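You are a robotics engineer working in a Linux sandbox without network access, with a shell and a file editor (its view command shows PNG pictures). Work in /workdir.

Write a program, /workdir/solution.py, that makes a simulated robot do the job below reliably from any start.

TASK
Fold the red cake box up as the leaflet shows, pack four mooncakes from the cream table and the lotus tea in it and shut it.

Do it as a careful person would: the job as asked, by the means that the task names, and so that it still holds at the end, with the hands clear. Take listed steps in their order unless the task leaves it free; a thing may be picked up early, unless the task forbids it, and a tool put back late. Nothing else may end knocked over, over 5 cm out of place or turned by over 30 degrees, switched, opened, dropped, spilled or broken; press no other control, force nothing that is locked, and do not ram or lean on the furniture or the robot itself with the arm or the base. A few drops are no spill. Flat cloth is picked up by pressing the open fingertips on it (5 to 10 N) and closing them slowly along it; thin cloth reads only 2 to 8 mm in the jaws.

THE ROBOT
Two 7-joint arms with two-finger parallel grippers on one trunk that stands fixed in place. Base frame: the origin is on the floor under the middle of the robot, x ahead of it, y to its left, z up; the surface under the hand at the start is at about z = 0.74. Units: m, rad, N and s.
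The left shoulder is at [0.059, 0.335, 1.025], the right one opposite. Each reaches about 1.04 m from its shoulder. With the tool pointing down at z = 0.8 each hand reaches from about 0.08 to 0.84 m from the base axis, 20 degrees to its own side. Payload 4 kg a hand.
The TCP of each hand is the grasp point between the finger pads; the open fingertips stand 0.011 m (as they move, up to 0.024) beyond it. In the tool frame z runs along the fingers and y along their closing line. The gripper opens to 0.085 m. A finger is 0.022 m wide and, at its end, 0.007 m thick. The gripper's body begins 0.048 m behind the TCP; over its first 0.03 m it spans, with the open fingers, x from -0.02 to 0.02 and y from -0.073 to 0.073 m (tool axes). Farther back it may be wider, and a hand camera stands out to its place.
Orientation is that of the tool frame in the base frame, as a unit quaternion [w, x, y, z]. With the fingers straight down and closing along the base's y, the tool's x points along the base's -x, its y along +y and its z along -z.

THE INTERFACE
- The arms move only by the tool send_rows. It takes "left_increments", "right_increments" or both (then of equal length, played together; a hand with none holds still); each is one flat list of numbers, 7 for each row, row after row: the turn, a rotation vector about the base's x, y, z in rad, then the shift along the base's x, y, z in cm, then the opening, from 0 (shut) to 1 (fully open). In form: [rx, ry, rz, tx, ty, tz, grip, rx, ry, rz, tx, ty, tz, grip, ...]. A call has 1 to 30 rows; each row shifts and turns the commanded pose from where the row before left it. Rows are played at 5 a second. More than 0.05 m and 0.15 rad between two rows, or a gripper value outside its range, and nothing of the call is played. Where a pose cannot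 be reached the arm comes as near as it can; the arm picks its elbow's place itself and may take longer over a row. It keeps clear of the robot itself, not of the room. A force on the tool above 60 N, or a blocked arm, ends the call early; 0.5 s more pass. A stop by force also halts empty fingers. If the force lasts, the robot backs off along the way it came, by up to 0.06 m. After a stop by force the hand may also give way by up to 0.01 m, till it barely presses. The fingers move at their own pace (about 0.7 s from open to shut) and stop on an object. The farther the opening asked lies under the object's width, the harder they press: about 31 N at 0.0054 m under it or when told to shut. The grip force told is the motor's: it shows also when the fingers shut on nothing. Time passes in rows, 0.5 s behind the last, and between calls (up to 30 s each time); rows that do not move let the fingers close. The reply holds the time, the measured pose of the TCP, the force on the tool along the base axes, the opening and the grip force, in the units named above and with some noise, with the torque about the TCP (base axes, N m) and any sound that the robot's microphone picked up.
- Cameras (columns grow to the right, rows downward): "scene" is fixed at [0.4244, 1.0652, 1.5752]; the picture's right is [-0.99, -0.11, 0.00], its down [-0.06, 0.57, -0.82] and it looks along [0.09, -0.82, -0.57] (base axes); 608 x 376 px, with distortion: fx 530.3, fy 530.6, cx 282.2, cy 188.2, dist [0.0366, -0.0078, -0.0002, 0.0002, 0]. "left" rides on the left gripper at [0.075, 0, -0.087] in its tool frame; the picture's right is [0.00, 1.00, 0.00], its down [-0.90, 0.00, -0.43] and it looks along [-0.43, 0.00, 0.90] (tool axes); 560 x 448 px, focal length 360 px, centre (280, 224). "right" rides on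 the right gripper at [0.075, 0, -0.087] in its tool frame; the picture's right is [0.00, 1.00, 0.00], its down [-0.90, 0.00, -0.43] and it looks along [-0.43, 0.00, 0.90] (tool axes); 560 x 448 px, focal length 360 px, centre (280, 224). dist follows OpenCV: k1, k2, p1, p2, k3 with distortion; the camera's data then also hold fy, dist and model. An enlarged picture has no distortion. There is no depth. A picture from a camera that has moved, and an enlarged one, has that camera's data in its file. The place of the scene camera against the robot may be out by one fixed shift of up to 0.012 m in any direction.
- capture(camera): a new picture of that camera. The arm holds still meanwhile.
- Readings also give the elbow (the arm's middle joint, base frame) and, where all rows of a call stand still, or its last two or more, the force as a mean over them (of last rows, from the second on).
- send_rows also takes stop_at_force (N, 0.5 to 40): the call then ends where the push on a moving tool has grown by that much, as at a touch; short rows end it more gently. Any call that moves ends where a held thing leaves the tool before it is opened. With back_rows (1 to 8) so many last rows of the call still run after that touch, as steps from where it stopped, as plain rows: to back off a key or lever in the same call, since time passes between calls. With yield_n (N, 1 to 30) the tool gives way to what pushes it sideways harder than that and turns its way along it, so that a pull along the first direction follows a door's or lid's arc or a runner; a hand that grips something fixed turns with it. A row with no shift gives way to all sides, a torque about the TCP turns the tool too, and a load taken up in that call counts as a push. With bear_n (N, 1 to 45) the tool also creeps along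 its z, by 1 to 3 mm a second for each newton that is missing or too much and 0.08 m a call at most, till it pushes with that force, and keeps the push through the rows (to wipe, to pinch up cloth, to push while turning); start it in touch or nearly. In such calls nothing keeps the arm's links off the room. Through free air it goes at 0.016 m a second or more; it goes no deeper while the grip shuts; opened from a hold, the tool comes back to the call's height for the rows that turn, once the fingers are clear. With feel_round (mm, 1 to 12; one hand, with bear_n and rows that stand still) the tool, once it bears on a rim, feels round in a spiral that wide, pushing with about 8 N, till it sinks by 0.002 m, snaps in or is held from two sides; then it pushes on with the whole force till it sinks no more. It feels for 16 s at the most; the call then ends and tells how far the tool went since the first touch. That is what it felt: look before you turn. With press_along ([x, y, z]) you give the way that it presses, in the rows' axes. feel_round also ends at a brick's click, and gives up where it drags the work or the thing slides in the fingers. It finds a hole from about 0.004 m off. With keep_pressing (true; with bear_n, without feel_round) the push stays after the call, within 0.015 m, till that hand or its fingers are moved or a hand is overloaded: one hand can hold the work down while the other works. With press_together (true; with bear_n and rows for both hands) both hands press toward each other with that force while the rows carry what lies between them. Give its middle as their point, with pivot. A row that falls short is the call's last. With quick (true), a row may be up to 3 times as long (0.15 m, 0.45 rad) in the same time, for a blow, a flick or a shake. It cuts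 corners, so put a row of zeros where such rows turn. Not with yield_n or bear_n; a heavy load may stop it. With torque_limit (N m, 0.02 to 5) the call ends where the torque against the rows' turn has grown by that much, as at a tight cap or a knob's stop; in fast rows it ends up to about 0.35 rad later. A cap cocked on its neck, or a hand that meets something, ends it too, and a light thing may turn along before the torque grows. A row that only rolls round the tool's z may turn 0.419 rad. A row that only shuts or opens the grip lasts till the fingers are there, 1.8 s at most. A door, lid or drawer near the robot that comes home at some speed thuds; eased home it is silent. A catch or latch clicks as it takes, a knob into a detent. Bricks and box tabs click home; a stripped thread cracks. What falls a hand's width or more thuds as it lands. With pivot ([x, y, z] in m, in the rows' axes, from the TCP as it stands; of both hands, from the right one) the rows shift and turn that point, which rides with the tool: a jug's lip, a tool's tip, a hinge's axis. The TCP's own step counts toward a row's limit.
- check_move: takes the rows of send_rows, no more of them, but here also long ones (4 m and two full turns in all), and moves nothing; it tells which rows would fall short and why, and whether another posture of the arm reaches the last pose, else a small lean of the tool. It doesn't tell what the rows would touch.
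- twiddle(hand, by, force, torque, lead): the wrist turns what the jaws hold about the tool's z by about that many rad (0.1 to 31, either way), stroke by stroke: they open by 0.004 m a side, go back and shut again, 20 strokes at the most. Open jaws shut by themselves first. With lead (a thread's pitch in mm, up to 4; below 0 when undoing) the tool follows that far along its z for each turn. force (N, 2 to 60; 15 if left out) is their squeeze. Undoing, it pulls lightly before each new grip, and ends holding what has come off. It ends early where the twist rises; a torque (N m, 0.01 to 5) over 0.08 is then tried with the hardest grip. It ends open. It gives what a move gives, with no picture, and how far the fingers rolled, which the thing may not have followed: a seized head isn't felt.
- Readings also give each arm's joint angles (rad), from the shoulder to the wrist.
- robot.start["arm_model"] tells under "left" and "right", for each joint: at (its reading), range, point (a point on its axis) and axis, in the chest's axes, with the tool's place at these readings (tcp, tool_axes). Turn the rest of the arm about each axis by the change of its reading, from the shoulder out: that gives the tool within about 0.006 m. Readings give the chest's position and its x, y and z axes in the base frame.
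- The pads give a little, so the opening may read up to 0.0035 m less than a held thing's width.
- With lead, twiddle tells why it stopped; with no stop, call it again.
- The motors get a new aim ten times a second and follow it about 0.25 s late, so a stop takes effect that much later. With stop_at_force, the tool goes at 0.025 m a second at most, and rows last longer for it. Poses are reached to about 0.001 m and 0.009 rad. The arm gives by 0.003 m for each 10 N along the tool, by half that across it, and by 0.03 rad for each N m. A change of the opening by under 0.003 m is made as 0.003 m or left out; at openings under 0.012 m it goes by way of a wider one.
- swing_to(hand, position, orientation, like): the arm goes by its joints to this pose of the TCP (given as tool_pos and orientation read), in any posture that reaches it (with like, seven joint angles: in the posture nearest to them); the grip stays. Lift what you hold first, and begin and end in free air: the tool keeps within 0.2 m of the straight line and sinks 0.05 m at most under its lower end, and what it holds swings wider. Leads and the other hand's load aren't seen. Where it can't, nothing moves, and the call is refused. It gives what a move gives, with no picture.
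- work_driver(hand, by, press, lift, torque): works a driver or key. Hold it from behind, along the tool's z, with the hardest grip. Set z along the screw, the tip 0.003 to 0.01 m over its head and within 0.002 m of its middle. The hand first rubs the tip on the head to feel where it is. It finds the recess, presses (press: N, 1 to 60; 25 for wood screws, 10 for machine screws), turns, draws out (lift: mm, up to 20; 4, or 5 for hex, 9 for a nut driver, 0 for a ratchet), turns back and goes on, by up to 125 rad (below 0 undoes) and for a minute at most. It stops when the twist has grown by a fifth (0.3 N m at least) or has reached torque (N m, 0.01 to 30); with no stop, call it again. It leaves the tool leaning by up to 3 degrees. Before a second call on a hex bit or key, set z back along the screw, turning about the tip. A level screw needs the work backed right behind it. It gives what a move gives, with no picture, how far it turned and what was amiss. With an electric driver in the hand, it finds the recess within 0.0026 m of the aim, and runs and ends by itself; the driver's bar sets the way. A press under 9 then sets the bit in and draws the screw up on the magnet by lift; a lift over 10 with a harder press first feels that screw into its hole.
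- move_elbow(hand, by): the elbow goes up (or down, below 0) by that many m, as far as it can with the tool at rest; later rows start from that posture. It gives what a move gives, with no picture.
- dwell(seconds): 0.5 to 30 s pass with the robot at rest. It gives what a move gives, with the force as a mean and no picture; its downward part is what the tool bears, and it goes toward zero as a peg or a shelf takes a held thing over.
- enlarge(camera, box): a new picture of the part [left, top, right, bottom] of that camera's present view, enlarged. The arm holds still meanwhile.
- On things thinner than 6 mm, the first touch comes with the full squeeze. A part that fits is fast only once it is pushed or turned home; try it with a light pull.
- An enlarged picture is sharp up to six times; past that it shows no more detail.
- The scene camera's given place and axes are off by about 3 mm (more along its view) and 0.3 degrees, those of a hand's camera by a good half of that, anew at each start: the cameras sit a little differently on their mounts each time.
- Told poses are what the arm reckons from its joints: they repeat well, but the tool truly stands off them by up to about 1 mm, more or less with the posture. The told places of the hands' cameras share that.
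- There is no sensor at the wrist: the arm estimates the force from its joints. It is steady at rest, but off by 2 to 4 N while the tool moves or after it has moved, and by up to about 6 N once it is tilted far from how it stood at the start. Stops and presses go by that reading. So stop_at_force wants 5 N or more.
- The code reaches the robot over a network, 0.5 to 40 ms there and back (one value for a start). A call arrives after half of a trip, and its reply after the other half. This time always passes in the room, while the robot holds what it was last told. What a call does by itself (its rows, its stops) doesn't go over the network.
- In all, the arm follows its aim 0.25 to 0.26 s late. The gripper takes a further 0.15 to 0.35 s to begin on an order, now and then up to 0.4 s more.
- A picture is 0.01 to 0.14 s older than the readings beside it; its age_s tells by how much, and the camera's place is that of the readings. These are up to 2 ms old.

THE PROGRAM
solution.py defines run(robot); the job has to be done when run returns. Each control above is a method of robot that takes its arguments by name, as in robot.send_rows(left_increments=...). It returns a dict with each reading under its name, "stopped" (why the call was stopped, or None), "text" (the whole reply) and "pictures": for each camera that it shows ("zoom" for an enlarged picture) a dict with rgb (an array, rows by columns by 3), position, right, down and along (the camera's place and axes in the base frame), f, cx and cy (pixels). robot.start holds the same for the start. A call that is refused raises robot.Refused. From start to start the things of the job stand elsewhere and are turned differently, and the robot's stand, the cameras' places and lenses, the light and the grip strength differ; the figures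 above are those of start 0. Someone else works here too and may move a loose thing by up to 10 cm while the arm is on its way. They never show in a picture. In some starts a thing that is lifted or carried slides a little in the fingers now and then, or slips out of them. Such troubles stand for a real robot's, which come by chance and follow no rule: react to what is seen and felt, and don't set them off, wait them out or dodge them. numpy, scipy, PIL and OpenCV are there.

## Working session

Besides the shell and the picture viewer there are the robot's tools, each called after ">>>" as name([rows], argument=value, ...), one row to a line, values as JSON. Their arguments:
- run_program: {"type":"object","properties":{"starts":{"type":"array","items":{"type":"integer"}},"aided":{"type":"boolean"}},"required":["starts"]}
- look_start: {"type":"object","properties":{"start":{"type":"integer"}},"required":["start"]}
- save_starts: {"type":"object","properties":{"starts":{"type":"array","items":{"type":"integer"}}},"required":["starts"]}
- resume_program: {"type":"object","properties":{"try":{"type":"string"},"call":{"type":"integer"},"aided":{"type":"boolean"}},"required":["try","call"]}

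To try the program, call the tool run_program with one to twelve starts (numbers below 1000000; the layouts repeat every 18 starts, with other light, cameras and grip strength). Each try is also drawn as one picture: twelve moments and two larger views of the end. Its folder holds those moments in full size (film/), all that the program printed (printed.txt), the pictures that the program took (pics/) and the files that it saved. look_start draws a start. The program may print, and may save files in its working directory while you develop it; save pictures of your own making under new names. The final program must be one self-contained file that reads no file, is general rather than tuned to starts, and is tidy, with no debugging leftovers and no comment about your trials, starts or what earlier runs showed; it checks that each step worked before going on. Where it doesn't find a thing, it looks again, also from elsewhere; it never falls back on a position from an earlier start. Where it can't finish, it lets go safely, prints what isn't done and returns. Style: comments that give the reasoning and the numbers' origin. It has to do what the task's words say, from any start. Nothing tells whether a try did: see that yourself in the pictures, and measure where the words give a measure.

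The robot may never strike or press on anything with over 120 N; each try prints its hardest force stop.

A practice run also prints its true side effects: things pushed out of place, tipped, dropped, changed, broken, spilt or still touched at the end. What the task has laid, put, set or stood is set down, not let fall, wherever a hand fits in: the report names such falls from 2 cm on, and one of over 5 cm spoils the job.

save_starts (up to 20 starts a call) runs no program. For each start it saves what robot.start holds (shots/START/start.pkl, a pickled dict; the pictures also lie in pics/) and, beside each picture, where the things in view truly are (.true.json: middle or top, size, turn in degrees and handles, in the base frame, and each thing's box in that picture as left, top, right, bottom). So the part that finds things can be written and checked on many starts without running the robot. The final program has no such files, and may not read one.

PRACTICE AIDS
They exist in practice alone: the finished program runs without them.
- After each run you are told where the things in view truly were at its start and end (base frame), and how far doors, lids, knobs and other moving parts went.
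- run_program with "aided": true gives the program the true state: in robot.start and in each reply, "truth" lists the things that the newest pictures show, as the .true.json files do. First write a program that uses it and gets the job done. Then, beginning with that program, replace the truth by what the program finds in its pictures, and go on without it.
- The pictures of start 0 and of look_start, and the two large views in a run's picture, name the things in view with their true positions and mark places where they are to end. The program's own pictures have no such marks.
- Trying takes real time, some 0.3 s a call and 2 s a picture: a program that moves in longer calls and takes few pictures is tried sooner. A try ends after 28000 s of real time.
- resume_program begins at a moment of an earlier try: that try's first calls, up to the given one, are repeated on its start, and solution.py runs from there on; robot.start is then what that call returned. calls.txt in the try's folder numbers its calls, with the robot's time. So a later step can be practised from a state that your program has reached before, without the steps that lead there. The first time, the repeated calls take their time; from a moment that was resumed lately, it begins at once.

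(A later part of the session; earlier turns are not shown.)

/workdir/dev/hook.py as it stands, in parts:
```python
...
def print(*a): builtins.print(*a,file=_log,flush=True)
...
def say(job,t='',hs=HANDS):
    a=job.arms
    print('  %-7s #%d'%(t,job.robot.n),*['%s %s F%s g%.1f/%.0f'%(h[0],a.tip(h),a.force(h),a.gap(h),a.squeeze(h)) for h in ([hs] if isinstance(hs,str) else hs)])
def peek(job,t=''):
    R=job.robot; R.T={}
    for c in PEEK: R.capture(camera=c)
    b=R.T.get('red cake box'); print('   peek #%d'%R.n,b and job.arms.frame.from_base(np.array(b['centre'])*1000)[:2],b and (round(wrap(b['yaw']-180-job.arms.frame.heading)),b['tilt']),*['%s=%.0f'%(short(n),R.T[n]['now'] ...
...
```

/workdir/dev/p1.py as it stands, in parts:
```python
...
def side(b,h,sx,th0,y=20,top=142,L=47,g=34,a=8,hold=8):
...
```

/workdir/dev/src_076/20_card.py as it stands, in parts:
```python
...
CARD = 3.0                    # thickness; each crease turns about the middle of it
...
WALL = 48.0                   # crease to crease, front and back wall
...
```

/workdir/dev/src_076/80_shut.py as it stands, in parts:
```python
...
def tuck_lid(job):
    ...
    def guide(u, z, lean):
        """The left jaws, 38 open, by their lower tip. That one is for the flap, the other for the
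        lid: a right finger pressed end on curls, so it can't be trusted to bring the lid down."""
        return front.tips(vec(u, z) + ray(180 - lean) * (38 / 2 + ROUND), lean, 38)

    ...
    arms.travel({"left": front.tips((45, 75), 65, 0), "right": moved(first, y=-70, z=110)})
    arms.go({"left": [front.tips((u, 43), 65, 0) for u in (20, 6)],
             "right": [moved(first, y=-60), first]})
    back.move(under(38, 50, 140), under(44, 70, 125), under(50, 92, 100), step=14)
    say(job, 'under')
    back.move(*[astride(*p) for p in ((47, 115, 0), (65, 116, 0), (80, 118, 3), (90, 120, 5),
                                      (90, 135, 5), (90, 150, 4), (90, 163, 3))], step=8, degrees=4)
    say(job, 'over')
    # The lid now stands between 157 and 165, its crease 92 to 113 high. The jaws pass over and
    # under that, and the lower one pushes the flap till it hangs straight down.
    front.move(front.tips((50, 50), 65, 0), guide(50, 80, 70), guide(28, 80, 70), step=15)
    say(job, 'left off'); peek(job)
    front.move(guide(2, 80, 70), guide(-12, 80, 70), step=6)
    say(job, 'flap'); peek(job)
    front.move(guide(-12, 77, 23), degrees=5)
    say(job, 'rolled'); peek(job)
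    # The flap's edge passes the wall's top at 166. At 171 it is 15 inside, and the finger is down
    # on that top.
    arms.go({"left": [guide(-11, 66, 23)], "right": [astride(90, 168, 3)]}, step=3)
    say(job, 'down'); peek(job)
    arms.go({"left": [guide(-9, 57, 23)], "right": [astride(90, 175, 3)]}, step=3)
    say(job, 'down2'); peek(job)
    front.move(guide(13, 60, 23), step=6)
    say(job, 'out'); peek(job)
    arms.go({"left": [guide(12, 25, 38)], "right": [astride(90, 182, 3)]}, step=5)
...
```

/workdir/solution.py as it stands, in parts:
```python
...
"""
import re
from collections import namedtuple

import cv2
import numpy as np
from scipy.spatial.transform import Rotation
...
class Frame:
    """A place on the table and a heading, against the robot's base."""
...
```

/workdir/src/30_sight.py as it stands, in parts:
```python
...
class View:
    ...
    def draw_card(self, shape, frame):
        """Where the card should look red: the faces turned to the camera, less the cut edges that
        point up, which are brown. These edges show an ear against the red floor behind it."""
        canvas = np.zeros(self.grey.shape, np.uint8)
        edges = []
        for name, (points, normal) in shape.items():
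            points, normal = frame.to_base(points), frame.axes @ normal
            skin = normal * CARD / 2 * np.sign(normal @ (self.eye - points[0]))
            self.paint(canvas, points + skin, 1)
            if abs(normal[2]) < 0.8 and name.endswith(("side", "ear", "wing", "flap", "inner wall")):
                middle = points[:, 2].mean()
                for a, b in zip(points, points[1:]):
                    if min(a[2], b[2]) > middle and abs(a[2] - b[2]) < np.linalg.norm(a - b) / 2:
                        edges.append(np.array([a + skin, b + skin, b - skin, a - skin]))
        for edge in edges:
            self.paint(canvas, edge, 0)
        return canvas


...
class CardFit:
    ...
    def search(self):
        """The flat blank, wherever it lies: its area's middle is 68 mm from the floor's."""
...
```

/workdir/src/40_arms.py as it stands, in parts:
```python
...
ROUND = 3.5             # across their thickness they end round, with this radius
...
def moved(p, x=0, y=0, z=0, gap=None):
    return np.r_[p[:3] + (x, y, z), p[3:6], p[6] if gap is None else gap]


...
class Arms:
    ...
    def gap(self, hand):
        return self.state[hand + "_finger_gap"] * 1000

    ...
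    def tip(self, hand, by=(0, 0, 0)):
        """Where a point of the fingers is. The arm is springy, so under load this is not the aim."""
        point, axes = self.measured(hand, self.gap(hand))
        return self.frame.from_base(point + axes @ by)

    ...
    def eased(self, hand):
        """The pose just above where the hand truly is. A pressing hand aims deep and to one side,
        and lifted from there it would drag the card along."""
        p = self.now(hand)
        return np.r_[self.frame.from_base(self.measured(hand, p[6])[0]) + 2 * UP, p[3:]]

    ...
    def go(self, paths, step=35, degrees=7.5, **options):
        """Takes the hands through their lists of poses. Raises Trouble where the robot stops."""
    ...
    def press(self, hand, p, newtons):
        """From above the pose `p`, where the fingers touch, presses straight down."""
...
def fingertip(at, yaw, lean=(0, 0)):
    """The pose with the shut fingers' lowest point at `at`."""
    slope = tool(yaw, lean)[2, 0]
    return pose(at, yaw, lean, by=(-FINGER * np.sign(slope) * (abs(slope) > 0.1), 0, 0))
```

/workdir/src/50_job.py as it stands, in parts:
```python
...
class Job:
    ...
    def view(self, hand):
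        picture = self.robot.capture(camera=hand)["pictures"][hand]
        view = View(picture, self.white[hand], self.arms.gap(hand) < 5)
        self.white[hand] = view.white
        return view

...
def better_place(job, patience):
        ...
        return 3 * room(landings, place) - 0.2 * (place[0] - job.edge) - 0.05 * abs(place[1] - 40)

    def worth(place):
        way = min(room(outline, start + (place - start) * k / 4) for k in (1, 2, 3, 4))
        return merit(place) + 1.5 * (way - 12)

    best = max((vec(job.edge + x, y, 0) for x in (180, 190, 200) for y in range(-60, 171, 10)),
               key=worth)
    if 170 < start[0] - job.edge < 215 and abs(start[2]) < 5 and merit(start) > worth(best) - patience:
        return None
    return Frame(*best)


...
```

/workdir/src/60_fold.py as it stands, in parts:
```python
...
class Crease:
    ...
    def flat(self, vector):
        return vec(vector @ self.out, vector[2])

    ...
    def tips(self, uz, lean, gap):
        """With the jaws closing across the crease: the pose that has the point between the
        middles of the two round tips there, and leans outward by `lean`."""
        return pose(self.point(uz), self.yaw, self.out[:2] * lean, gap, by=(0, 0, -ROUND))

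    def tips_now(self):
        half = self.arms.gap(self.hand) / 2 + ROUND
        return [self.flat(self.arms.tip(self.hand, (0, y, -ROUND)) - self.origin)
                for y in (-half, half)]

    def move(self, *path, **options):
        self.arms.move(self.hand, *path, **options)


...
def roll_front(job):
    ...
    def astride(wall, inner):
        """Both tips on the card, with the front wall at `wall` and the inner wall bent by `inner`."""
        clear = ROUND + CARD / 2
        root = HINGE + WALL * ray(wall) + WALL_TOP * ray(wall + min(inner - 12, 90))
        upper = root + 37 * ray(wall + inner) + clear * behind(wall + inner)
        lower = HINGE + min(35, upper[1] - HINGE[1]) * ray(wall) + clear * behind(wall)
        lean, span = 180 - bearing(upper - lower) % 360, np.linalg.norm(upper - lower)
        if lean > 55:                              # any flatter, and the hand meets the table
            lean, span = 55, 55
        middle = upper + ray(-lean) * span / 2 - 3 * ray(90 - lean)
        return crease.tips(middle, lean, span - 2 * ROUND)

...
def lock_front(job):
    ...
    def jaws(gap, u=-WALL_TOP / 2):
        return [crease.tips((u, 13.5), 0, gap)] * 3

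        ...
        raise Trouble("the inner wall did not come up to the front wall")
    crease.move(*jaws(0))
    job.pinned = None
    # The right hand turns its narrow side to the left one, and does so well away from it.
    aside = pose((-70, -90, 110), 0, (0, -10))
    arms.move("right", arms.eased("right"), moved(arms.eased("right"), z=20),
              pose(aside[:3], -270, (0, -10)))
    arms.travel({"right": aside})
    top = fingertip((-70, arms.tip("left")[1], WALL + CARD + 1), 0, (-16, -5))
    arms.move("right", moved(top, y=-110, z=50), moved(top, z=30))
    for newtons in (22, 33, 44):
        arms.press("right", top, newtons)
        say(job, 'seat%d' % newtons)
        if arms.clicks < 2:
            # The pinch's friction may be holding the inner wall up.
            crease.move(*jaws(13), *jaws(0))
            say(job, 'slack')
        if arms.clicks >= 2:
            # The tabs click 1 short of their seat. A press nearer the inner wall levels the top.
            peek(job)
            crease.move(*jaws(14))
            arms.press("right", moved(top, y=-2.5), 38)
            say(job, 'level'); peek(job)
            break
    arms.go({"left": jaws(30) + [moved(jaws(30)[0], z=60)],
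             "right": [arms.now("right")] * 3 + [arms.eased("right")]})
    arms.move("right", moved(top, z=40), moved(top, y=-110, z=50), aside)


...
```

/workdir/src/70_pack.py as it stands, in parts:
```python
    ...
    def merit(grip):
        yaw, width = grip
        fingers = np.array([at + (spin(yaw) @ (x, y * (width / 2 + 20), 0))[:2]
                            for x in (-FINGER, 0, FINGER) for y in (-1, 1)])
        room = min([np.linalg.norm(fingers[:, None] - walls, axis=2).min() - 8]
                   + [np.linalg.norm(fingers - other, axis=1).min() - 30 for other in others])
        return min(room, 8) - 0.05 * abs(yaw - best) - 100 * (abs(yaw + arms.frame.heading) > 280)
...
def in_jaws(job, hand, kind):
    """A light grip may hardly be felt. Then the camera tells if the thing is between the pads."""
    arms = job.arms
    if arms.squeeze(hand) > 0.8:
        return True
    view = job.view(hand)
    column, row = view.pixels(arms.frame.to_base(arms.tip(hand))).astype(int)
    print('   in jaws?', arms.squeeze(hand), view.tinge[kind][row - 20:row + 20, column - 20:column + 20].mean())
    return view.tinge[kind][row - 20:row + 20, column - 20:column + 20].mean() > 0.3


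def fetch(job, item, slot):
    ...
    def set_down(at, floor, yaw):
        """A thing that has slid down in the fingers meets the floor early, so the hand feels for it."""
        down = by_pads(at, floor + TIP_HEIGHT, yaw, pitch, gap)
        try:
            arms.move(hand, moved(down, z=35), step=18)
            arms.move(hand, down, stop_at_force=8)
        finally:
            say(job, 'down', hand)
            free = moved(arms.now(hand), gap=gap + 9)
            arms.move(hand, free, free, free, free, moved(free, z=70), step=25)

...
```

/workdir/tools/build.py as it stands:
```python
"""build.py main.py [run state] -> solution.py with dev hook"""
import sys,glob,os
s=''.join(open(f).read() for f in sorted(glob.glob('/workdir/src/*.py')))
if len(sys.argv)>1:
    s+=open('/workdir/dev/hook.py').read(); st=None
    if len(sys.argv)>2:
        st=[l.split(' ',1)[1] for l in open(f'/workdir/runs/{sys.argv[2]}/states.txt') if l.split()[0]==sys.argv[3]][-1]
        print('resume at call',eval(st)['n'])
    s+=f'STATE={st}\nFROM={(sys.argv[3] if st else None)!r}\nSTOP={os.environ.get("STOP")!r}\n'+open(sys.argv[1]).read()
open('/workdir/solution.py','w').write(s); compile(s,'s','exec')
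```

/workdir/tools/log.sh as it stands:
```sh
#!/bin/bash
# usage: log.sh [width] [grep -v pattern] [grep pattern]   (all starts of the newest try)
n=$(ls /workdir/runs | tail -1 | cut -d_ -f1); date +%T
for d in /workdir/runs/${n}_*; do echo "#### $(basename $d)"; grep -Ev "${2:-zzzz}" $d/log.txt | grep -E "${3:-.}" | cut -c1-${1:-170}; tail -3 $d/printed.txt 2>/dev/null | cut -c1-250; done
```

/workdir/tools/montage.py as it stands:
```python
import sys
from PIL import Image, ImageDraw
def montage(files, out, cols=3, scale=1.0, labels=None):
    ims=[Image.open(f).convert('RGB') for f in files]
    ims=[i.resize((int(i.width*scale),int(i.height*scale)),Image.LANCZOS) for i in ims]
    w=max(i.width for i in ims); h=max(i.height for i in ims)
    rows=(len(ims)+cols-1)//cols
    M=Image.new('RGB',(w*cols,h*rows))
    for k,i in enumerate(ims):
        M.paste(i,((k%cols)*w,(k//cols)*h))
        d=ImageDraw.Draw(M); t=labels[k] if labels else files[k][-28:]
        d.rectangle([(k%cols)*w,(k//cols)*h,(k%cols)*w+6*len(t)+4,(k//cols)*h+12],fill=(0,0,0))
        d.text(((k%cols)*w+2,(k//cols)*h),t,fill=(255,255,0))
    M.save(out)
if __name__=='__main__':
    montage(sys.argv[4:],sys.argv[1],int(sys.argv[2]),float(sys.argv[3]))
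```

```bash
cd /workdir && for d in runs/079_*; do echo "### $d"; sed -n '/== ears/,/== front/p' $d/log.txt | grep -E "seat|level|peek" | sed -E 's/ (bw|l|f|fs|ns|ffe|nfe|fbe|nbe|nw)=-?[0-9]+//g' | cut -c1-150; done; grep -h "grip [0-9]" runs/079_*/log.txt | awk '{print $2}' | sort | uniq -c; grep -h "grip [0-9]" runs/079_*/log.txt | awk '$4>4 && $2+0>44 && $2+0<47.7'; grep -hE "Trouble|WOUND|POSTURE" runs/079_*/log.txt | sort | uniq -c
```

```text
### runs/079_start1
  seat22  #125 l [46.8 85.3 13.8] F[-2.1  1.8  4.6] g9.1/38 r [-58.4  85.9  55. ] F[-0.4 -1.3 21.9] g0.0/30
   peek #127 [1.  2.4] (0, 0) fw=90 wt=82 iw=98
  level   #132 l [45.  85.5 10.2] F[-0.   2.3  0.2] g14.3/1 r [-58.5  85.5  53.1] F[-3.1 -3.8 38.1] g0.0/28
   peek #133 [-0.   2.3] (0, 3) fw=89 wt=89 iw=90
### runs/079_start11
  seat22  #152 l [46.3 82.4 11.7] F[1.5 0.4 3.9] g9.2/19 r [-58.7  83.5  54.1] F[ 0.1 -1.6 22.8] g0.0/12
   peek #153 [1.7 0.2] (-1, 0) fw=90 wt=80 iw=100
  level   #160 l [44.9 82.9  9.9] F[1.1 1.4 1. ] g14.5/0 r [-58.2  79.6  52.7] F[ 0.1 -0.9 35.4] g0.0/13
   peek #161 [ 1.7 -0.8] (-1, 0) fw=90 wt=93 iw=86
### runs/079_start15
  seat22  #122 l [45.7 83.1 12.2] F[0.2 1.2 5.8] g9.1/24 r [-58.3  84.4  54.8] F[-4.4 -2.6 21.4] g0.0/30
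  seat33  #127 l [43.9 83.2  7.4] F[2.4 2.1 0.8] g9.1/38 r [-58.   83.9  54.6] F[-1.7 -2.9 33. ] g0.0/30
   peek #129 [-0.4 -0.3] (0, 0) fw=90 wt=82 iw=99
  level   #135 l [43.8 82.6  7.5] F[ 0.2 -0.1  0.4] g14.1/0 r [-57.6  80.3  53. ] F[-1.2 -4.1 38.3] g0.0/28
   peek #136 [-0.4 -0.3] (0, 0) fw=89 wt=87 iw=92
### runs/079_start17
  seat22  #136 l [47.6 84.4 10.6] F[0.3 1.8 0.6] g9.2/25 r [-59.3  85.3  55.4] F[-1.  -3.2 21.3] g0.0/34
  seat33  #142 l [45.7 82.6  9.4] F[ 0.6 -0.7 -1. ] g9.2/43 r [-58.5  92.6  49.4] F[-0.1  0.9 32.3] g0.0/34
  seat44  #149 l [46.1 83.5  9.8] F[0.3 1.8 0.7] g9.2/43 r [-58.   92.8  49. ] F[-0.6  1.4 36. ] g0.0/34
   peek #151 [ 2.4 -0.2] (1, 0) fw=90 wt=80 iw=101
  level   #156 l [45.6 83.   9.5] F[ 0.9  0.6 -1.6] g14.0/1 r [-59.3  84.   48.1] F[-1.8 -2.6 36.9] g0.0/34
   peek #157 [ 8.4 -4.2] (6, 1) fw=90 wt=80 iw=99
### runs/079_start2
  seat22  #122 l [47.4 85.2 10.5] F[ 1.5 -0.2  6.1] g9.2/30 r [-59.2  85.5  55.1] F[-1.6 -4.6 21.8] g0.0/23
  seat33  #127 l [47.3 86.   8.2] F[4.  0.8 0.7] g9.2/30 r [-58.6  84.8  54.5] F[-1.2  0.8 28.2] g0.0/20
   peek #129 [1.2 1.5] (0, 0) fw=90 wt=84 iw=97
  level   #135 l [46.5 85.   8.6] F[-0.5 -0.3 -0.4] g14.4/0 r [-58.9  83.   53.2] F[ 0.1 -2.4 38.3] g0.0/20
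   peek #136 [0.2 1.4] (0, 1) fw=89 wt=90 iw=89
### runs/079_start3
  seat22  #133 l [46.  84.6 14.7] F[ 1.1  2.7 10.3] g9.3/26 r [-58.1  85.3  53.8] F[ 0.1 -3.9 21. ] g0.0/22
   peek #135 [1.1 2. ] (0, 0) fw=90 wt=85 iw=95
  level   #141 l [45.2 83.5 10.2] F[1.2 0.9 1.4] g14.4/0 r [-57.8  83.2  52.1] F[ 2.5 -1.5 34.2] g0.0/18
   peek #142 [1.1 2. ] (0, 0) fw=89 wt=92 iw=87
### runs/079_start4
  seat22  #126 l [45.  83.6 10.4] F[0.2 1.3 4.5] g9.1/25 r [-59.   84.1  55.3] F[-1.4 -0.5 21.6] g0.0/18
   peek #128 [1.5 0.8] (0, 0) fw=90 wt=81 iw=99
  level   #135 l [44.1 83.5  8.2] F[0.8 1.4 0.3] g13.9/0 r [-58.9  81.2  53.3] F[-0.4 -0.5 35.1] g0.0/24
   peek #136 [ 0.6 -0.2] (0, 0) fw=89 wt=87 iw=92
### runs/079_start5
  seat22  #127 l [46.5 82.  13.3] F[0.4 1.1 0.9] g9.2/36 r [-58.7  83.4  54.6] F[-1.6 -3.3 22.2] g0.0/29
   peek #129 [-1.3 -0.7] (0, 0) fw=90 wt=84 iw=97
  level   #135 l [44.9 81.8 10. ] F[-0.1 -1.2 -1.9] g14.0/0 r [-58.2  81.4  53.1] F[-0.9 -2.7 38. ] g0.0/26
   peek #136 [-1.3 -0.7] (0, 1) fw=89 wt=91 iw=88
### runs/079_start6
  seat22  #147 l [48.  82.1 13. ] F[1.  2.8 4. ] g9.3/27 r [-60.2  82.9  55.7] F[-2.2 -1.4 22.5] g0.0/20
  seat33  #152 l [46.  82.5  6.7] F[ 1.   2.  -4.6] g9.3/27 r [-60.1  82.6  54.8] F[-2.1 -2.3 32.2] g0.0/21
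   peek #154 [ 1.1 -1.3] (0, 0) fw=90 wt=82 iw=98
  level   #160 l [45.4 82.5  7.7] F[-0.6  1.3 -3.9] g14.3/0 r [-59.9  79.5  53. ] F[-2.7 -3.9 38. ] g0.0/17
   peek #161 [ 0.1 -1.3] (0, 0) fw=89 wt=86 iw=93
### runs/079_start8
  seat22  #123 l [46.9 83.  13.7] F[-0.2  0.6  5. ] g9.4/15 r [-59.2  84.2  54.5] F[-2.1 -4.6 19.8] g0.0/22
  seat33  #128 l [45.6 82.4 10.2] F[ 1.4 -1.7  1. ] g9.4/27 r [-59.3  91.8  48.8] F[-3.5 -2.2 30.5] g0.0/22
  seat44  #135 l [45.2 81.9 10.2] F[-0.1 -1.9 -1.1] g9.7/26 r [-59.1  91.6  48.2] F[ 0.9 -0.3 29.8] g0.0/22
      3 37.8:
      5 47.2:
     40 47.6:
      7 47.8:
      1    POSTURE right
```

```bash
cd /workdir && cat > /tmp/k.py <<'E'
import glob,re,sys
for d in sorted(glob.glob('runs/'+sys.argv[1]+'_*')):
    t=open(d+'/log.txt').read()
    L=t.split('== packed')[-1].split('\n') if ('== packed' in t or len(sys.argv)>2) else []
    s=d[5:].ljust(12)
    for i,l in enumerate(L):
        m=re.match(r'  (left off|press|flap|rolled|down|down2|shut) +#\d+ l \[.*?\] F\[(.*?)\]',l)
        if m:
            p=L[i+1]; a=dict(re.findall(r' (\w+)=(-?\d+)',p)); sh=re.search(r'\[(.*?)\]',p)
            F=[float(x) for x in m[2].split()]
            s+='|%s %s F%.0f,%.0f b%s l%s f%s '%(m[1][0],sh[1].split()[1] if sh else '?',F[1],F[2],a.get('bw'),a.get('l'),a.get('f'))
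            if m[1]=='shut': break
    if L: print(s)
E
python3 /tmp/k.py '07[69]'
```

```text
076_start0  |l 5.7 F1,0 b91 l71 f68 |f 5.7 F5,1 b87 l73 f107 |r 5.7 F5,3 b86 l76 f108 |d 5.7 F4,3 b86 l80 f109 |d 5.7 F3,1 b87 l84 f108 |s 5.7 F-0,2 b90 l91 f89 
076_start10 |l 6.6 F-1,-0 b91 l69 f65 |f 7.6 F3,0 b87 l72 f106 |r 7.6 F3,2 b86 l76 f106 |d 6.6 F4,3 b86 l80 f106 |d 6.6 F3,2 b87 l84 f105 |s 6.6 F-0,2 b89 l92 f88 
076_start12 |l 6.4 F4,0 b91 l70 f68 |f 7.4 F8,0 b85 l74 f108 |r 7.4 F6,2 b85 l76 f109 |d 6.4 F6,2 b86 l80 f108 |d 5.4 F6,0 b86 l84 f106 |s 5.4 F2,2 b90 l92 f88 
076_start13 |l 3.9 F2,0 b91 l69 f68 |f 4.9 F4,0 b88 l71 f109 |r 4.9 F5,0 b87 l74 f110 |d 4.9 F5,1 b86 l80 f110 |d 4.9 F4,1 b86 l84 f109 |s 7. F0,0 b90 l90 f90 
076_start14 |l 5.9 F4,-2 b91 l70 f67 |f 6.9 F5,-2 b86 l73 f107 |r 6.9 F2,-0 b85 l76 f108 |d 6.9 F3,2 b86 l80 f108 |d 5.9 F4,1 b86 l84 f107 |s 5.9 F0,0 b89 l93 f87 
076_start15 |l 4.1 F-3,2 b91 l71 f66 |f 4.1 F-0,0 b88 l73 f103 |r 4.1 F2,-1 b87 l76 f102 |d 4.1 F2,-0 b87 l80 f104 |d 4.1 F1,-1 b88 l84 f103 |s 4.1 F-2,-0 b90 l92 f89 
076_start16 |l 6.4 F1,2 b91 l72 f67 |f 6.4 F6,2 b86 l76 f106 |r 6.3 F4,2 b86 l78 f108 |d 6.4 F5,0 b86 l82 f109 |d 6.3 F3,-2 b87 l85 f108 |s 6.3 F1,1 b90 l93 f88 
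076_start7  |l 6.8 F3,2 b91 l70 f67 |f 6.8 F6,3 b87 l73 f108 |r 6.8 F4,0 b86 l75 f109 |d 6.8 F2,2 b87 l80 f128 |d 6.8 F2,-1 b87 l83 f111 |s 6.8 F2,1 b90 l92 f89 
076_start9  |l 3.5 F2,-0 b91 l71 f67 |f 3.5 F4,-0 b88 l72 f104 |r 3.5 F4,-0 b88 l74 f107 |d 3.5 F4,1 b87 l79 f107 |d 3.5 F4,1 b87 l83 f106 |s 4.5 F0,2 b90 l91 f89 
079_start1  |l 2.9 F5,4 b91 l72 f67 |f 2.9 F9,3 b87 l75 f94 |r 2.9 F6,2 b86 l78 f94 |d 2.9 F5,3 b86 l82 f95 |d 2.9 F5,1 b87 l86 f91 |s 4.9 F3,3 b89 l93 f86 
079_start11 |l 4. F0,-2 b91 l74 f68 |f 4. F6,-1 b86 l78 f94 |r 4. F5,-0 b86 l80 f94 |d 3. F5,0 b86 l83 f94 |d 3. F2,-2 b87 l87 f91 |s 3. F-2,-0 b89 l93 f87 
079_start15 |l 4. F-3,0 b91 l71 f68 |f 4. F1,0 b88 l73 f101 |r 4. F2,2 b87 l75 f101 |d 4. F3,-0 b86 l80 f102 |d 4. F1,-1 b87 l83 f101 |s 4. F-3,-1 b90 l91 f90 
079_start17 |l 8.1 F1,1 b91 l68 f67 |f 9.1 F5,1 b85 l70 f78 |r -4.8 F28,10 b86 l83 f21 |d -5.8 F28,6 b87 l90 f13 |d -7.8 F30,4 b87 l91 f4 |s 0.2 F4,8 b88 l90 f-1 
079_start2  |l 4.3 F3,3 b91 l72 f66 |f 4.3 F6,1 b87 l74 f102 |r 4.3 F6,2 b86 l78 f102 |d 4.3 F6,3 b86 l82 f102 |d 4.3 F3,-0 b87 l85 f101 |s 4.3 F1,1 b90 l93 f87 
079_start3  |l 5.9 F1,3 b91 l71 f68 |f 5.9 F4,2 b87 l73 f108 |r 5.9 F4,2 b87 l76 f107 |d 5.9 F4,2 b86 l80 f106 |d 5.9 F5,1 b87 l85 f104 |s 5.9 F-0,1 b90 l92 f89 
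079_start4  |l 5.5 F1,0 b91 l71 f67 |f 5.5 F5,-1 b87 l73 f108 |r 5.5 F4,0 b86 l76 f107 |d 5.5 F5,2 b86 l80 f107 |d 5.5 F4,-0 b87 l84 f106 |s 5.5 F0,0 b90 l91 f89 
079_start5  |l 3.8 F-2,-5 b91 l70 f67 |f 3.8 F2,-6 b88 l72 f104 |r 3.8 F4,-2 b87 l75 f104 |d 3.8 F5,-0 b87 l79 f105 |d 3.8 F4,-3 b87 l84 f105 |s 3.8 F2,-3 b90 l92 f88 
079_start6  |l 5.2 F1,-2 b91 l70 f68 |f 6.2 F6,-4 b86 l73 f106 |r 6.2 F4,0 b85 l76 f108 |d 5.2 F5,1 b86 l80 f108 |d 5.2 F4,0 b86 l84 f108 |s 5.2 F2,-1 b89 l92 f88 
079_start8  |l 6. F2,-3 b91 l70 f68 |f 7. F3,-2 b87 l73 f107 |r 7. F2,-2 b86 l76 f109 |d 6. F4,-2 b86 l80 f109 |d 6. F3,-3 b86 l84 f109 |s 6. F2,-1 b89 l92 f88 
```

```bash
cd /workdir && python3 - <<'E'
def sub(f,a,b):
    s=open(f).read(); assert s.count(a)==1,(f,a,s.count(a)); open(f,'w').write(s.replace(a,b))
F='src/60_fold.py'
s=open(F).read()
a=s.index('    top = fingertip((-70, arms.tip("left")[1]'); b=s.index('    arms.go({"left": jaws(30)')
s=s[:a]+'''    # Till the tabs are home the top slopes outward, so it is pressed on its inner half.
    top = fingertip((-70, arms.tip("left")[1] - 2.5, WALL + CARD + 1), 0, (-16, -5))
    arms.move("right", moved(top, y=-110, z=50), moved(top, z=30))

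    def seat(newtons):
        """A finger that slides off the top tries again, a little to the other side."""
        for _ in range(3):
            arms.press("right", top, newtons)
            say(job, 'seat%d' % newtons)
            slid = arms.tip("right") - top[:3]
            if slid[2] > -4.5:
                return
            arms.move("right", arms.eased("right"), moved(arms.eased("right"), z=12))
            top[1] -= 2 * np.sign(slid[1])

    for newtons in (22, 33, 44):
        seat(newtons)
        if arms.clicks < 2:                        # the pinch's friction may be holding them up
            crease.move(*jaws(13), *jaws(0))
        if arms.clicks >= 2:
            break
    # The tabs click 1 short of their seat. One more press, with the pinch eased, levels the top.
    peek(job)
    crease.move(*jaws(14))
    seat(38)
    peek(job)
'''+s[b:]
open(F,'w').write(s)
S='src/80_shut.py'
s=open(S).read()
a=s.index('    # The lid now stands between'); b=s.index("    # The flap's edge passes")
s=s[:a]+'''    # The lid now stands between 157 and 165 degrees. The inner finger comes down on it and sets it
    # to 162, so that the outer one meets the flap halfway up and pushes it till it hangs straight.
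    front.move(front.tips((50, 50), 65, 0), guide(50, 80, 65), guide(35, 115, 18),
               guide(22, 110, 18), step=15)
    say(job, 'left off'); peek(job)
    front.move(guide(22, 83, 18), step=6)
    say(job, 'press'); peek(job)
    front.move(guide(2, 83, 18), guide(-12, 77, 23), step=5, stop_at_force=14)
    say(job, 'flap'); peek(job)
'''+s[b:]
open(S,'w').write(s)
E
python3 tools/build.py dev/full.py 079_start17 packed
```

```text
resume at call 394
```

>>> resume_program(try="079_start17", call=394, aided=true)

```text
start 17: the program ran to its end; ended at 704 s after 29 calls; force stops 0; side effects: none; picture: runs/080_start17/film.png
truly, at the start (base frame, m): red cake box middle [0.56, 0.101, 0.741], turned 178.0 degrees; mooncake middle [0.732, 0.393, 0.753], turned -93.0 degrees; red cake box inside top [0.56, 0.099, 0.743], turned 178.0 degrees; mooncake middle [0.628, -0.399, 0.753], turned -175.0 degrees; mooncake middle [0.783, -0.306, 0.753], turned 62.0 degrees; mooncake middle [0.44, 0.322, 0.753], turned -67.0 degrees; lotus tea middle [0.77, -0.187, 0.754], turned 34.0 degrees; red cake box front wall middle [0.564, 0.212, 0.741], turned to -0.0 degrees (shut 90.0, open 0.0); red cake box right front ear middle [0.434, 0.218, 0.741], turned to -0.0 degrees (shut 90.0, open 0.0); red cake box wall top middle [0.565, 0.239, 0.741], turned to -0.0 degrees (shut 90.0, open 0.0); red cake box inner wall middle [0.566, 0.266, 0.741], turned to -0.0 degrees (shut 90.0, open 0.0); red cake box lid flap middle [0.55, -0.216, 0.741], turned to 0.0 degrees (shut 90.0, open 0.0); red cake box right side middle [0.43, 0.105, 0.741], turned to 0.0 degrees (shut 90.0, open 0.0); red cake box lid middle [0.554, -0.115, 0.741],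 turned to 0.0 degrees (shut 90.0, open 0.0); red cake box right lid wing middle [0.433, -0.114, 0.741], turned to 0.0 degrees (shut 90.0, open 0.0); red cake box left front ear middle [0.695, 0.209, 0.741], turned to -0.0 degrees (shut 90.0, open 0.0)
truly, at the end (base frame, m): red cake box middle [0.553, 0.047, 0.741], turned 178.0 degrees; red cake box wall top middle [0.556, 0.13, 0.79], turned to 79.4 degrees (shut 90.0, open 0.0); red cake box lid middle [0.553, 0.04, 0.786], turned to 94.1 degrees (shut 90.0, open 0.0); red cake box inner wall middle [0.556, 0.126, 0.767], turned to 99.6 degrees (shut 90.0, open 0.0); red cake box front wall middle [0.556, 0.134, 0.766], turned to 89.5 degrees (shut 90.0, open 0.0); red cake box left side middle [0.66, 0.043, 0.766], turned to 89.5 degrees (shut 90.0, open 0.0); red cake box right side middle [0.446, 0.05, 0.766], turned to 89.5 degrees (shut 90.0, open 0.0); red cake box back wall middle [0.55, -0.041, 0.766], turned to 88.3 degrees (shut 90.0, open 0.0)
truly, parts that move: red cake box front wall turns from 90 (shut) to 0 (open) degrees: -0 at the start, -0 to 94.2 on the way, 89.5 at the end; red cake box right front ear turns from 90 (shut) to 0 (open) degrees: -0 at the start, -18.7 to 152.3 on the way, 89.6 at the end; red cake box wall top turns from 90 (shut) to 0 (open) degrees: -0 at the start, -0.2 to 80 on the way, 79.4 at the end; red cake box inner wall turns from 90 (shut) to 0 (open) degrees: -0 at the start, -0 to 120.3 on the way, 99.6 at the end; red cake box lid flap turns from 90 (shut) to 0 (open) degrees: 0 at the start, 0 to 116.7 on the way, 85.8 at the end; red cake box right side turns from 90 (shut) to 0 (open) degrees: 0 at the start, 0 to 142.9 on the way, 89.5 at the end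; red cake box lid turns from 90 (shut) to 0 (open) degrees: 0 at the start, -18 to 94.1 on the way, 94.1 at the end; red cake box right lid wing turns from 90 (shut) to 0 (open) degrees: 0 at the start, 0 to 160.1 on the way, 88.6 at the end
DONE
```

```bash
cd /workdir && tools/log.sh 170
```

```text
21:49:50
#### 080_start17
  under   #397 l [-0.  88.4 41.3] F[ 0.4 -0.5 -0.5] g0.0/31 r [   1.4 -128.   100.4] F[2.1 0.3 6.9] g70.5/0
  over    #398 l [ 1.  92.2 41.3] F[-0.6  5.9  0.2] g0.0/31 r [  1.7 -53.   55. ] F[ 2.5 -4.1  4.6] g71.2/2
  left off #399 l [ -0.6  85.9 113.4] F[-0.   0.9 -1.3] g38.0/0 r [  1.  -51.6  54.3] F[ 2.2 -0.9  3.2] g70.0/0
   peek #400 [0.6 9.1] (0, 0) fw=90 wt=80 iw=100 bw=91 l=70 f=67 fw=93 fbe=93 nw=89 nbe=93
  press   #401 l [-0.5 85.8 86. ] F[ 2.4  1.  -1.1] g38.0/0 r [  0.7 -51.1  53.6] F[2.7 0.3 2.2] g69.5/0
   peek #402 [0.6 9.1] (0, 0) fw=90 wt=80 iw=100 bw=91 l=73 f=67 ffe=90 fbe=93 nfe=90 nbe=92
  flap    #403 l [ 0.4 54.8 82.8] F[-0.2  4.6  1.4] g38.5/2 r [  1.6 -52.1  54.7] F[ 1.8 -1.2  4.4] g70.0/1
   peek #404 [0.7 7.1] (0, 0) fw=90 wt=80 iw=100 bw=86 l=78 f=109 ffe=90 fbe=89 nfe=90 nbe=89
  down    #405 l [ 0.4 55.5 71.3] F[0.  5.4 0.5] g38.5/2 r [  1.7 -51.6  52.6] F[ 1.3 -3.3  5.2] g70.5/2
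   peek #406 [0.7 6.1] (0, 0) fw=90 wt=80 iw=100 bw=86 l=81 f=111 ffe=90 fbe=89 nfe=90 nbe=89
  down2   #407 l [ 0.2 56.8 61.4] F[ 0.2  2.9 -3.7] g38.5/2 r [  1.6 -50.3  50.5] F[-0.2 -4.5  7.3] g71.5/7
   peek #408 [0.7 6.1] (0, 0) fw=90 wt=80 iw=100 bw=87 l=85 f=111 ffe=90 fbe=89 nfe=90 nbe=89
   !! #409 t=684.4 ['stopped in row 4 (right hand): the held thing left the tool; the commanded pose is now the measured one']
  out     #410 l [-0.1 77.1 65.6] F[-0.2  1.1  0.9] g38.0/0 r [  0.5 -50.6  47.4] F[ 3.1 -0.8  4. ] g69.5/1
   peek #411 [0.7 6.1] (0, 0) fw=90 wt=80 iw=100 bw=88 l=88 f=91 ffe=90 fbe=89 nfe=90 nbe=89
  shut    #412 l [-0.3 78.7 36.5] F[ 2.9  1.3 -0.4] g38.0/1 r [  0.1 -49.5  44.4] F[ 0.8 -0.3  3.8] g69.5/1
   peek #413 [0.7 6.1] (0, 0) fw=90 wt=79 iw=100 bw=89 l=93 f=88 ffe=90 fbe=91 nfe=90 nbe=91
look #419 t=699 p9 [552.1  40.9  -2.5] err[-0.9 -6.1 -0.5] (wt 79) (iw 100) bw=94/88 l=90/94 (f 86) (ns 90) (nw 89)
slant #422 t=701 p11 [552.1  40.9  -2.5] err[-0.9 -6.1 -0.5] (wt 79) (iw 100) bw=92/88 l=88/94 f=66/86 (ns 90) (nw 89)
== shut #422 t=701 real 1316
DONE
```

```bash
cd /workdir && ls view | head -80 | tr '\n' ' '; ls runs | head -12 | tr '\n' ' '; ls runs/001*/pics runs/002*/pics | head -60 | tr '\n' ' '
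```

```text
a.png b.png m.png 002_start14 003_start17 004_start17 005_start17 006_start17 007_start17 008_start17 009_start17 010_start17 011_start17 012_start17 013_start0 runs/002_start14/pics: 000_left.json 000_left.png 000_right.json 000_right.png 000_scene.json 000_scene.png 001_zoom.json 001_zoom.png 005_left.json 005_left.png 006_zoom.json 006_zoom.png 007_zoom.json 007_zoom.png 008_zoom.json 008_zoom.png 009_zoom.json 009_zoom.png 010_zoom.json 010_zoom.png 011_zoom.json 011_zoom.png 012_zoom.json 012_zoom.png 013_zoom.json 013_zoom.png 014_zoom.json 014_zoom.png ls: cannot access 'runs/001*/pics': No such file or directory
```

```bash
cd /workdir && python3 tools/montage.py view/m.png 3 0.8 runs/002_start14/pics/005_left.png runs/002_start14/pics/00[6-9]_zoom.png runs/002_start14/pics/01[0-4]_zoom.png; ls view; python3 -c "
from PIL import Image; print(Image.open('/workdir/view/m.png').size)"
```

```text
a.png
b.png
m.png
(1344, 1432)
```

View /workdir/view/m.png

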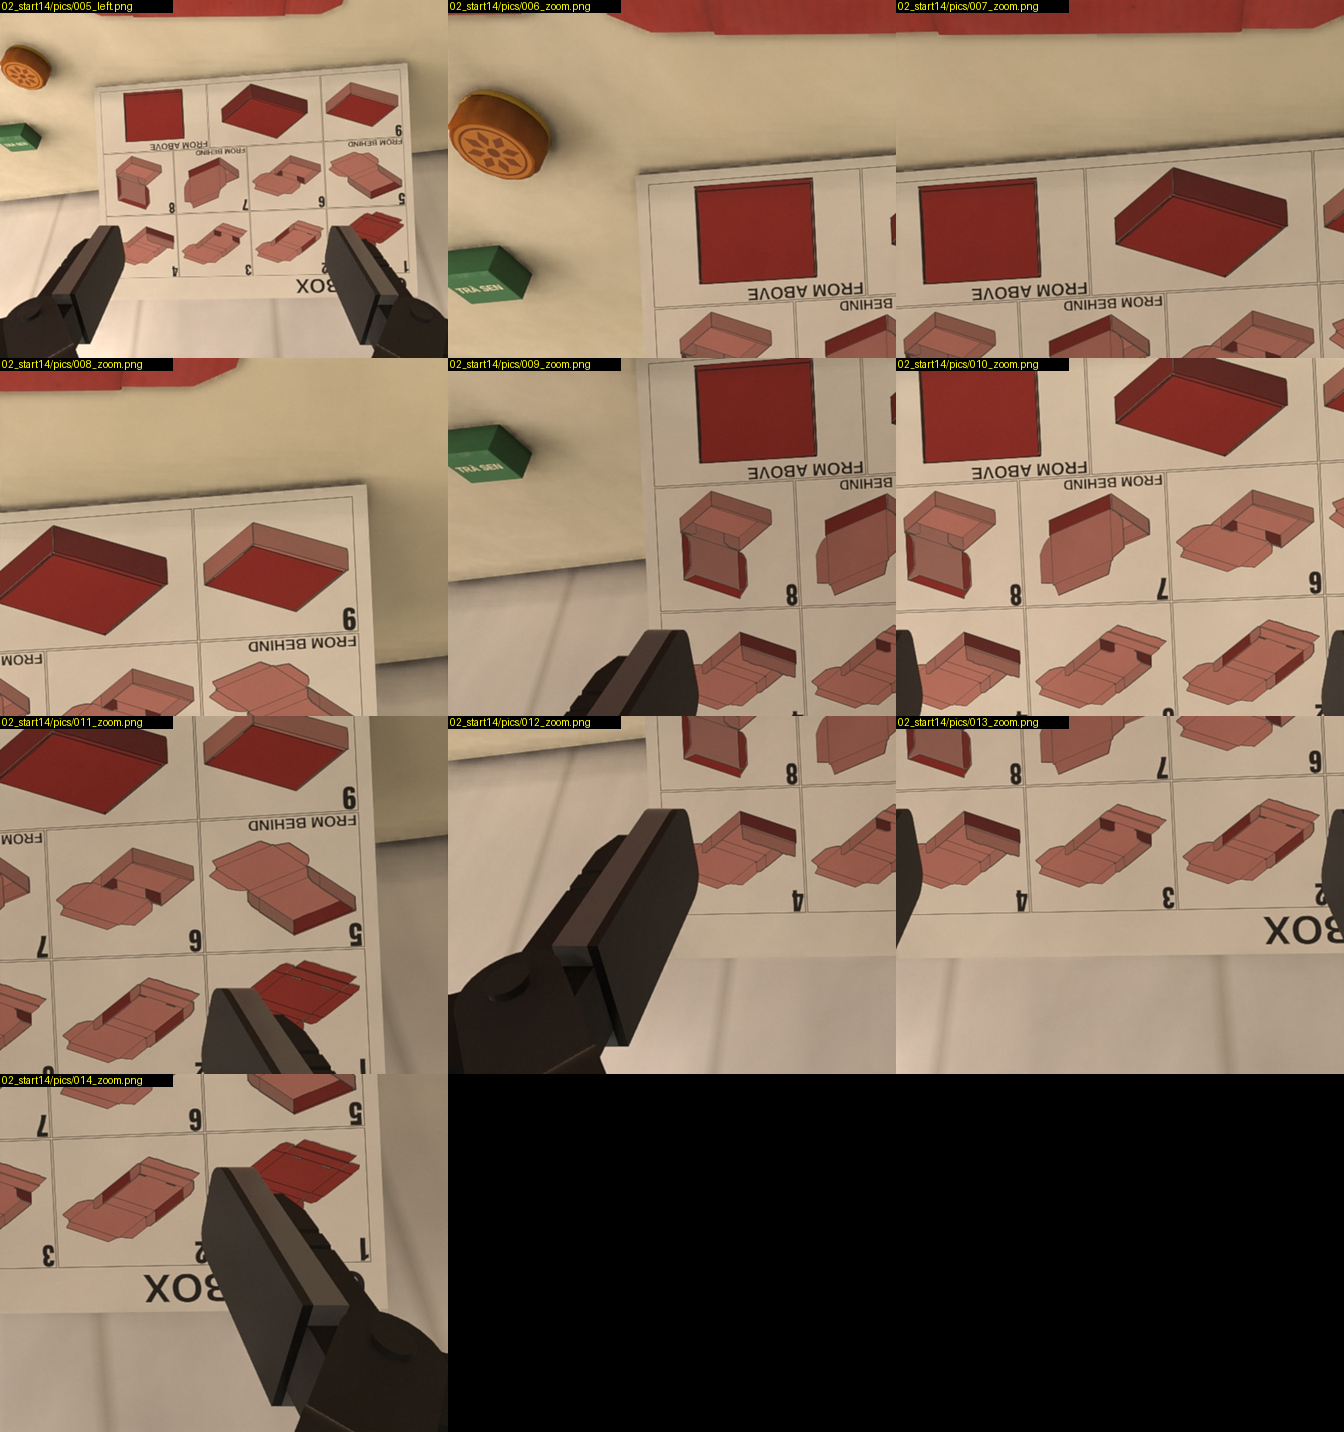

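```bash
cd /workdir && python3 - <<'E'
s=open('tools/build.py').read()
s=s.replace("open('/workdir/solution.py','w')","""else:
    import re
    s=''.join(l for l in s.splitlines(True) if not re.match(r"\\s*(say\\(|peek\\(|report\\(|print\\('   |first = arms.gap)",l)).rstrip()+'\\n'
open('/workdir/solution.py','w')""")
open('tools/build.py','w').write(s)
E
python3 tools/build.py && grep -nE "say\(|peek|report\(|terr\(|print\(" solution.py; awk 'length>100{print FILENAME":"FNR": "length}' solution.py; wc -l solution.py
cat > tools/names.py <<'E'
import ast,builtins,sys,re
src=open('/workdir/solution.py').read(); t=ast.parse(src)
defined=set(dir(builtins))
for n in ast.walk(t):
    if isinstance(n,(ast.FunctionDef,ast.ClassDef)): defined.add(n.name)
    elif isinstance(n,ast.Name) and isinstance(n.ctx,ast.Store): defined.add(n.id)
    elif isinstance(n,ast.arg): defined.add(n.arg)
    elif isinstance(n,ast.alias): defined.add((n.asname or n.name).split('.')[0])
    elif isinstance(n,ast.ExceptHandler) and n.name: defined.add(n.name)
used={n.id for n in ast.walk(t) if isinstance(n,ast.Name) and isinstance(n.ctx,ast.Load)}|{n.attr for n in ast.walk(t) if isinstance(n,ast.Attribute)}
print('undefined',{n.id for n in ast.walk(t) if isinstance(n,ast.Name)}-defined)
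print('unused',defined-set(dir(builtins))-used)
for f in ast.walk(t):
    if isinstance(f,ast.FunctionDef):
        st={n.id for n in ast.walk(f) if isinstance(n,ast.Name) and isinstance(n.ctx,ast.Store)}|{a.arg for a in f.args.args}; ld={n.id for n in ast.walk(f) if isinstance(n,ast.Name) and isinstance(n.ctx,ast.Load)}
        if st-ld-{'_','self'}: print(f.name,st-ld-{'_','self'})
E
python3 tools/names.py; cp solution.py dev/final_a.py; cp -r src dev/src_081
```

```text
724:            print(f"Trouble in {step.__name__}: {trouble}")
1573:            print(f"Giving up, as {trouble}. Not done: {', '.join(name for name, _ in STEPS[k:])}.")
1576:        print("The box is folded, packed and shut.")
solution.py:219: 101
solution.py:485: 101
solution.py:800: 103
solution.py:828: 101
solution.py:1100: 102
solution.py:1385: 104
1577 solution.py
undefined set()
unused {'tips_now', '__init__', 'run', '_'}
```

```bash
cd /workdir && for n in 219 485 800 828 1100 1385; do sed -n "${n}p" solution.py; done; python3 - <<'E'
def sub(f,a,b):
    s=open(f).read(); assert s.count(a)==1,(f,a,s.count(a)); open(f,'w').write(s.replace(a,b))
sub('src/60_fold.py','''    def tips_now(self):
        half = self.arms.gap(self.hand) / 2 + ROUND
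        return [self.flat(self.arms.tip(self.hand, (0, y, -ROUND)) - self.origin)
                for y in (-half, half)]

''','')
sub('src/30_sight.py','''            if abs(normal[2]) < 0.8 and name.endswith(("side", "ear", "wing", "flap", "inner wall")):
''','''            free = name.endswith(("side", "ear", "wing", "flap", "inner wall"))
            if free and abs(normal[2]) < 0.8:
''')
sub('src/40_arms.py','''"""Where a point of the fingers is. The arm is springy, so under load this is not the aim."""''','''"""Where a point of the fingers is. The arm is springy: under load this is not the aim."""''')
sub('src/50_job.py','''    if 170 < start[0] - job.edge < 215 and abs(start[2]) < 5 and merit(start) > worth(best) - patience:
        return None
    return Frame(*best)
''','''    in_place = 170 < start[0] - job.edge < 215 and abs(start[2]) < 5
    return None if in_place and merit(start) > worth(best) - patience else Frame(*best)
''')
sub('src/60_fold.py','''"""Both tips on the card, with the front wall at `wall` and the inner wall bent by `inner`."""''','''"""Both tips on the card, with the front wall at `wall` and the inner one at `inner`."""''')
sub('src/70_pack.py','''"""A thing that has slid down in the fingers meets the floor early, so the hand feels for it."""''','''"""A thing that has slid down in the fingers lands early, so the hand feels for it."""''')
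sub('src/70_pack.py','''    return view.tinge[kind][row - 20:row + 20, column - 20:column + 20].mean() > 0.3''','''    # A held thing colours half of this patch or more.
    return view.tinge[kind][row - 20:row + 20, column - 20:column + 20].mean() > 0.3''')
E
python3 tools/build.py; python3 tools/names.py; awk 'length>100{print FILENAME":"FNR": "$0}' solution.py
```

```text
            if abs(normal[2]) < 0.8 and name.endswith(("side", "ear", "wing", "flap", "inner wall")):
        """Where a point of the fingers is. The arm is springy, so under load this is not the aim."""
    if 170 < start[0] - job.edge < 215 and abs(start[2]) < 5 and merit(start) > worth(best) - patience:
    """Slides the box to where it is worked on, if it has left that place or a cake has come near."""
        """Both tips on the card, with the front wall at `wall` and the inner wall bent by `inner`."""
        """A thing that has slid down in the fingers meets the floor early, so the hand feels for it."""
undefined set()
unused {'run', '_', '__init__'}
solution.py:828:     """Slides the box to where it is worked on, if it has left that place or a cake has come near."""
```

```bash
cd /workdir && sed -i 's/"""Slides the box to where it is worked on, if it has left that place or a cake has come near."""/"""Slides the box to where it is worked on, if it has left that place or a cake is near."""/' src/50_job.py && python3 tools/build.py && cp solution.py dev/final_a.py && rm -rf dev/src_081 && cp -r src dev/src_081; df -h /workdir | tail -1
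```

```text
/dev/vda        252G  3.6G   78G   5% /
```

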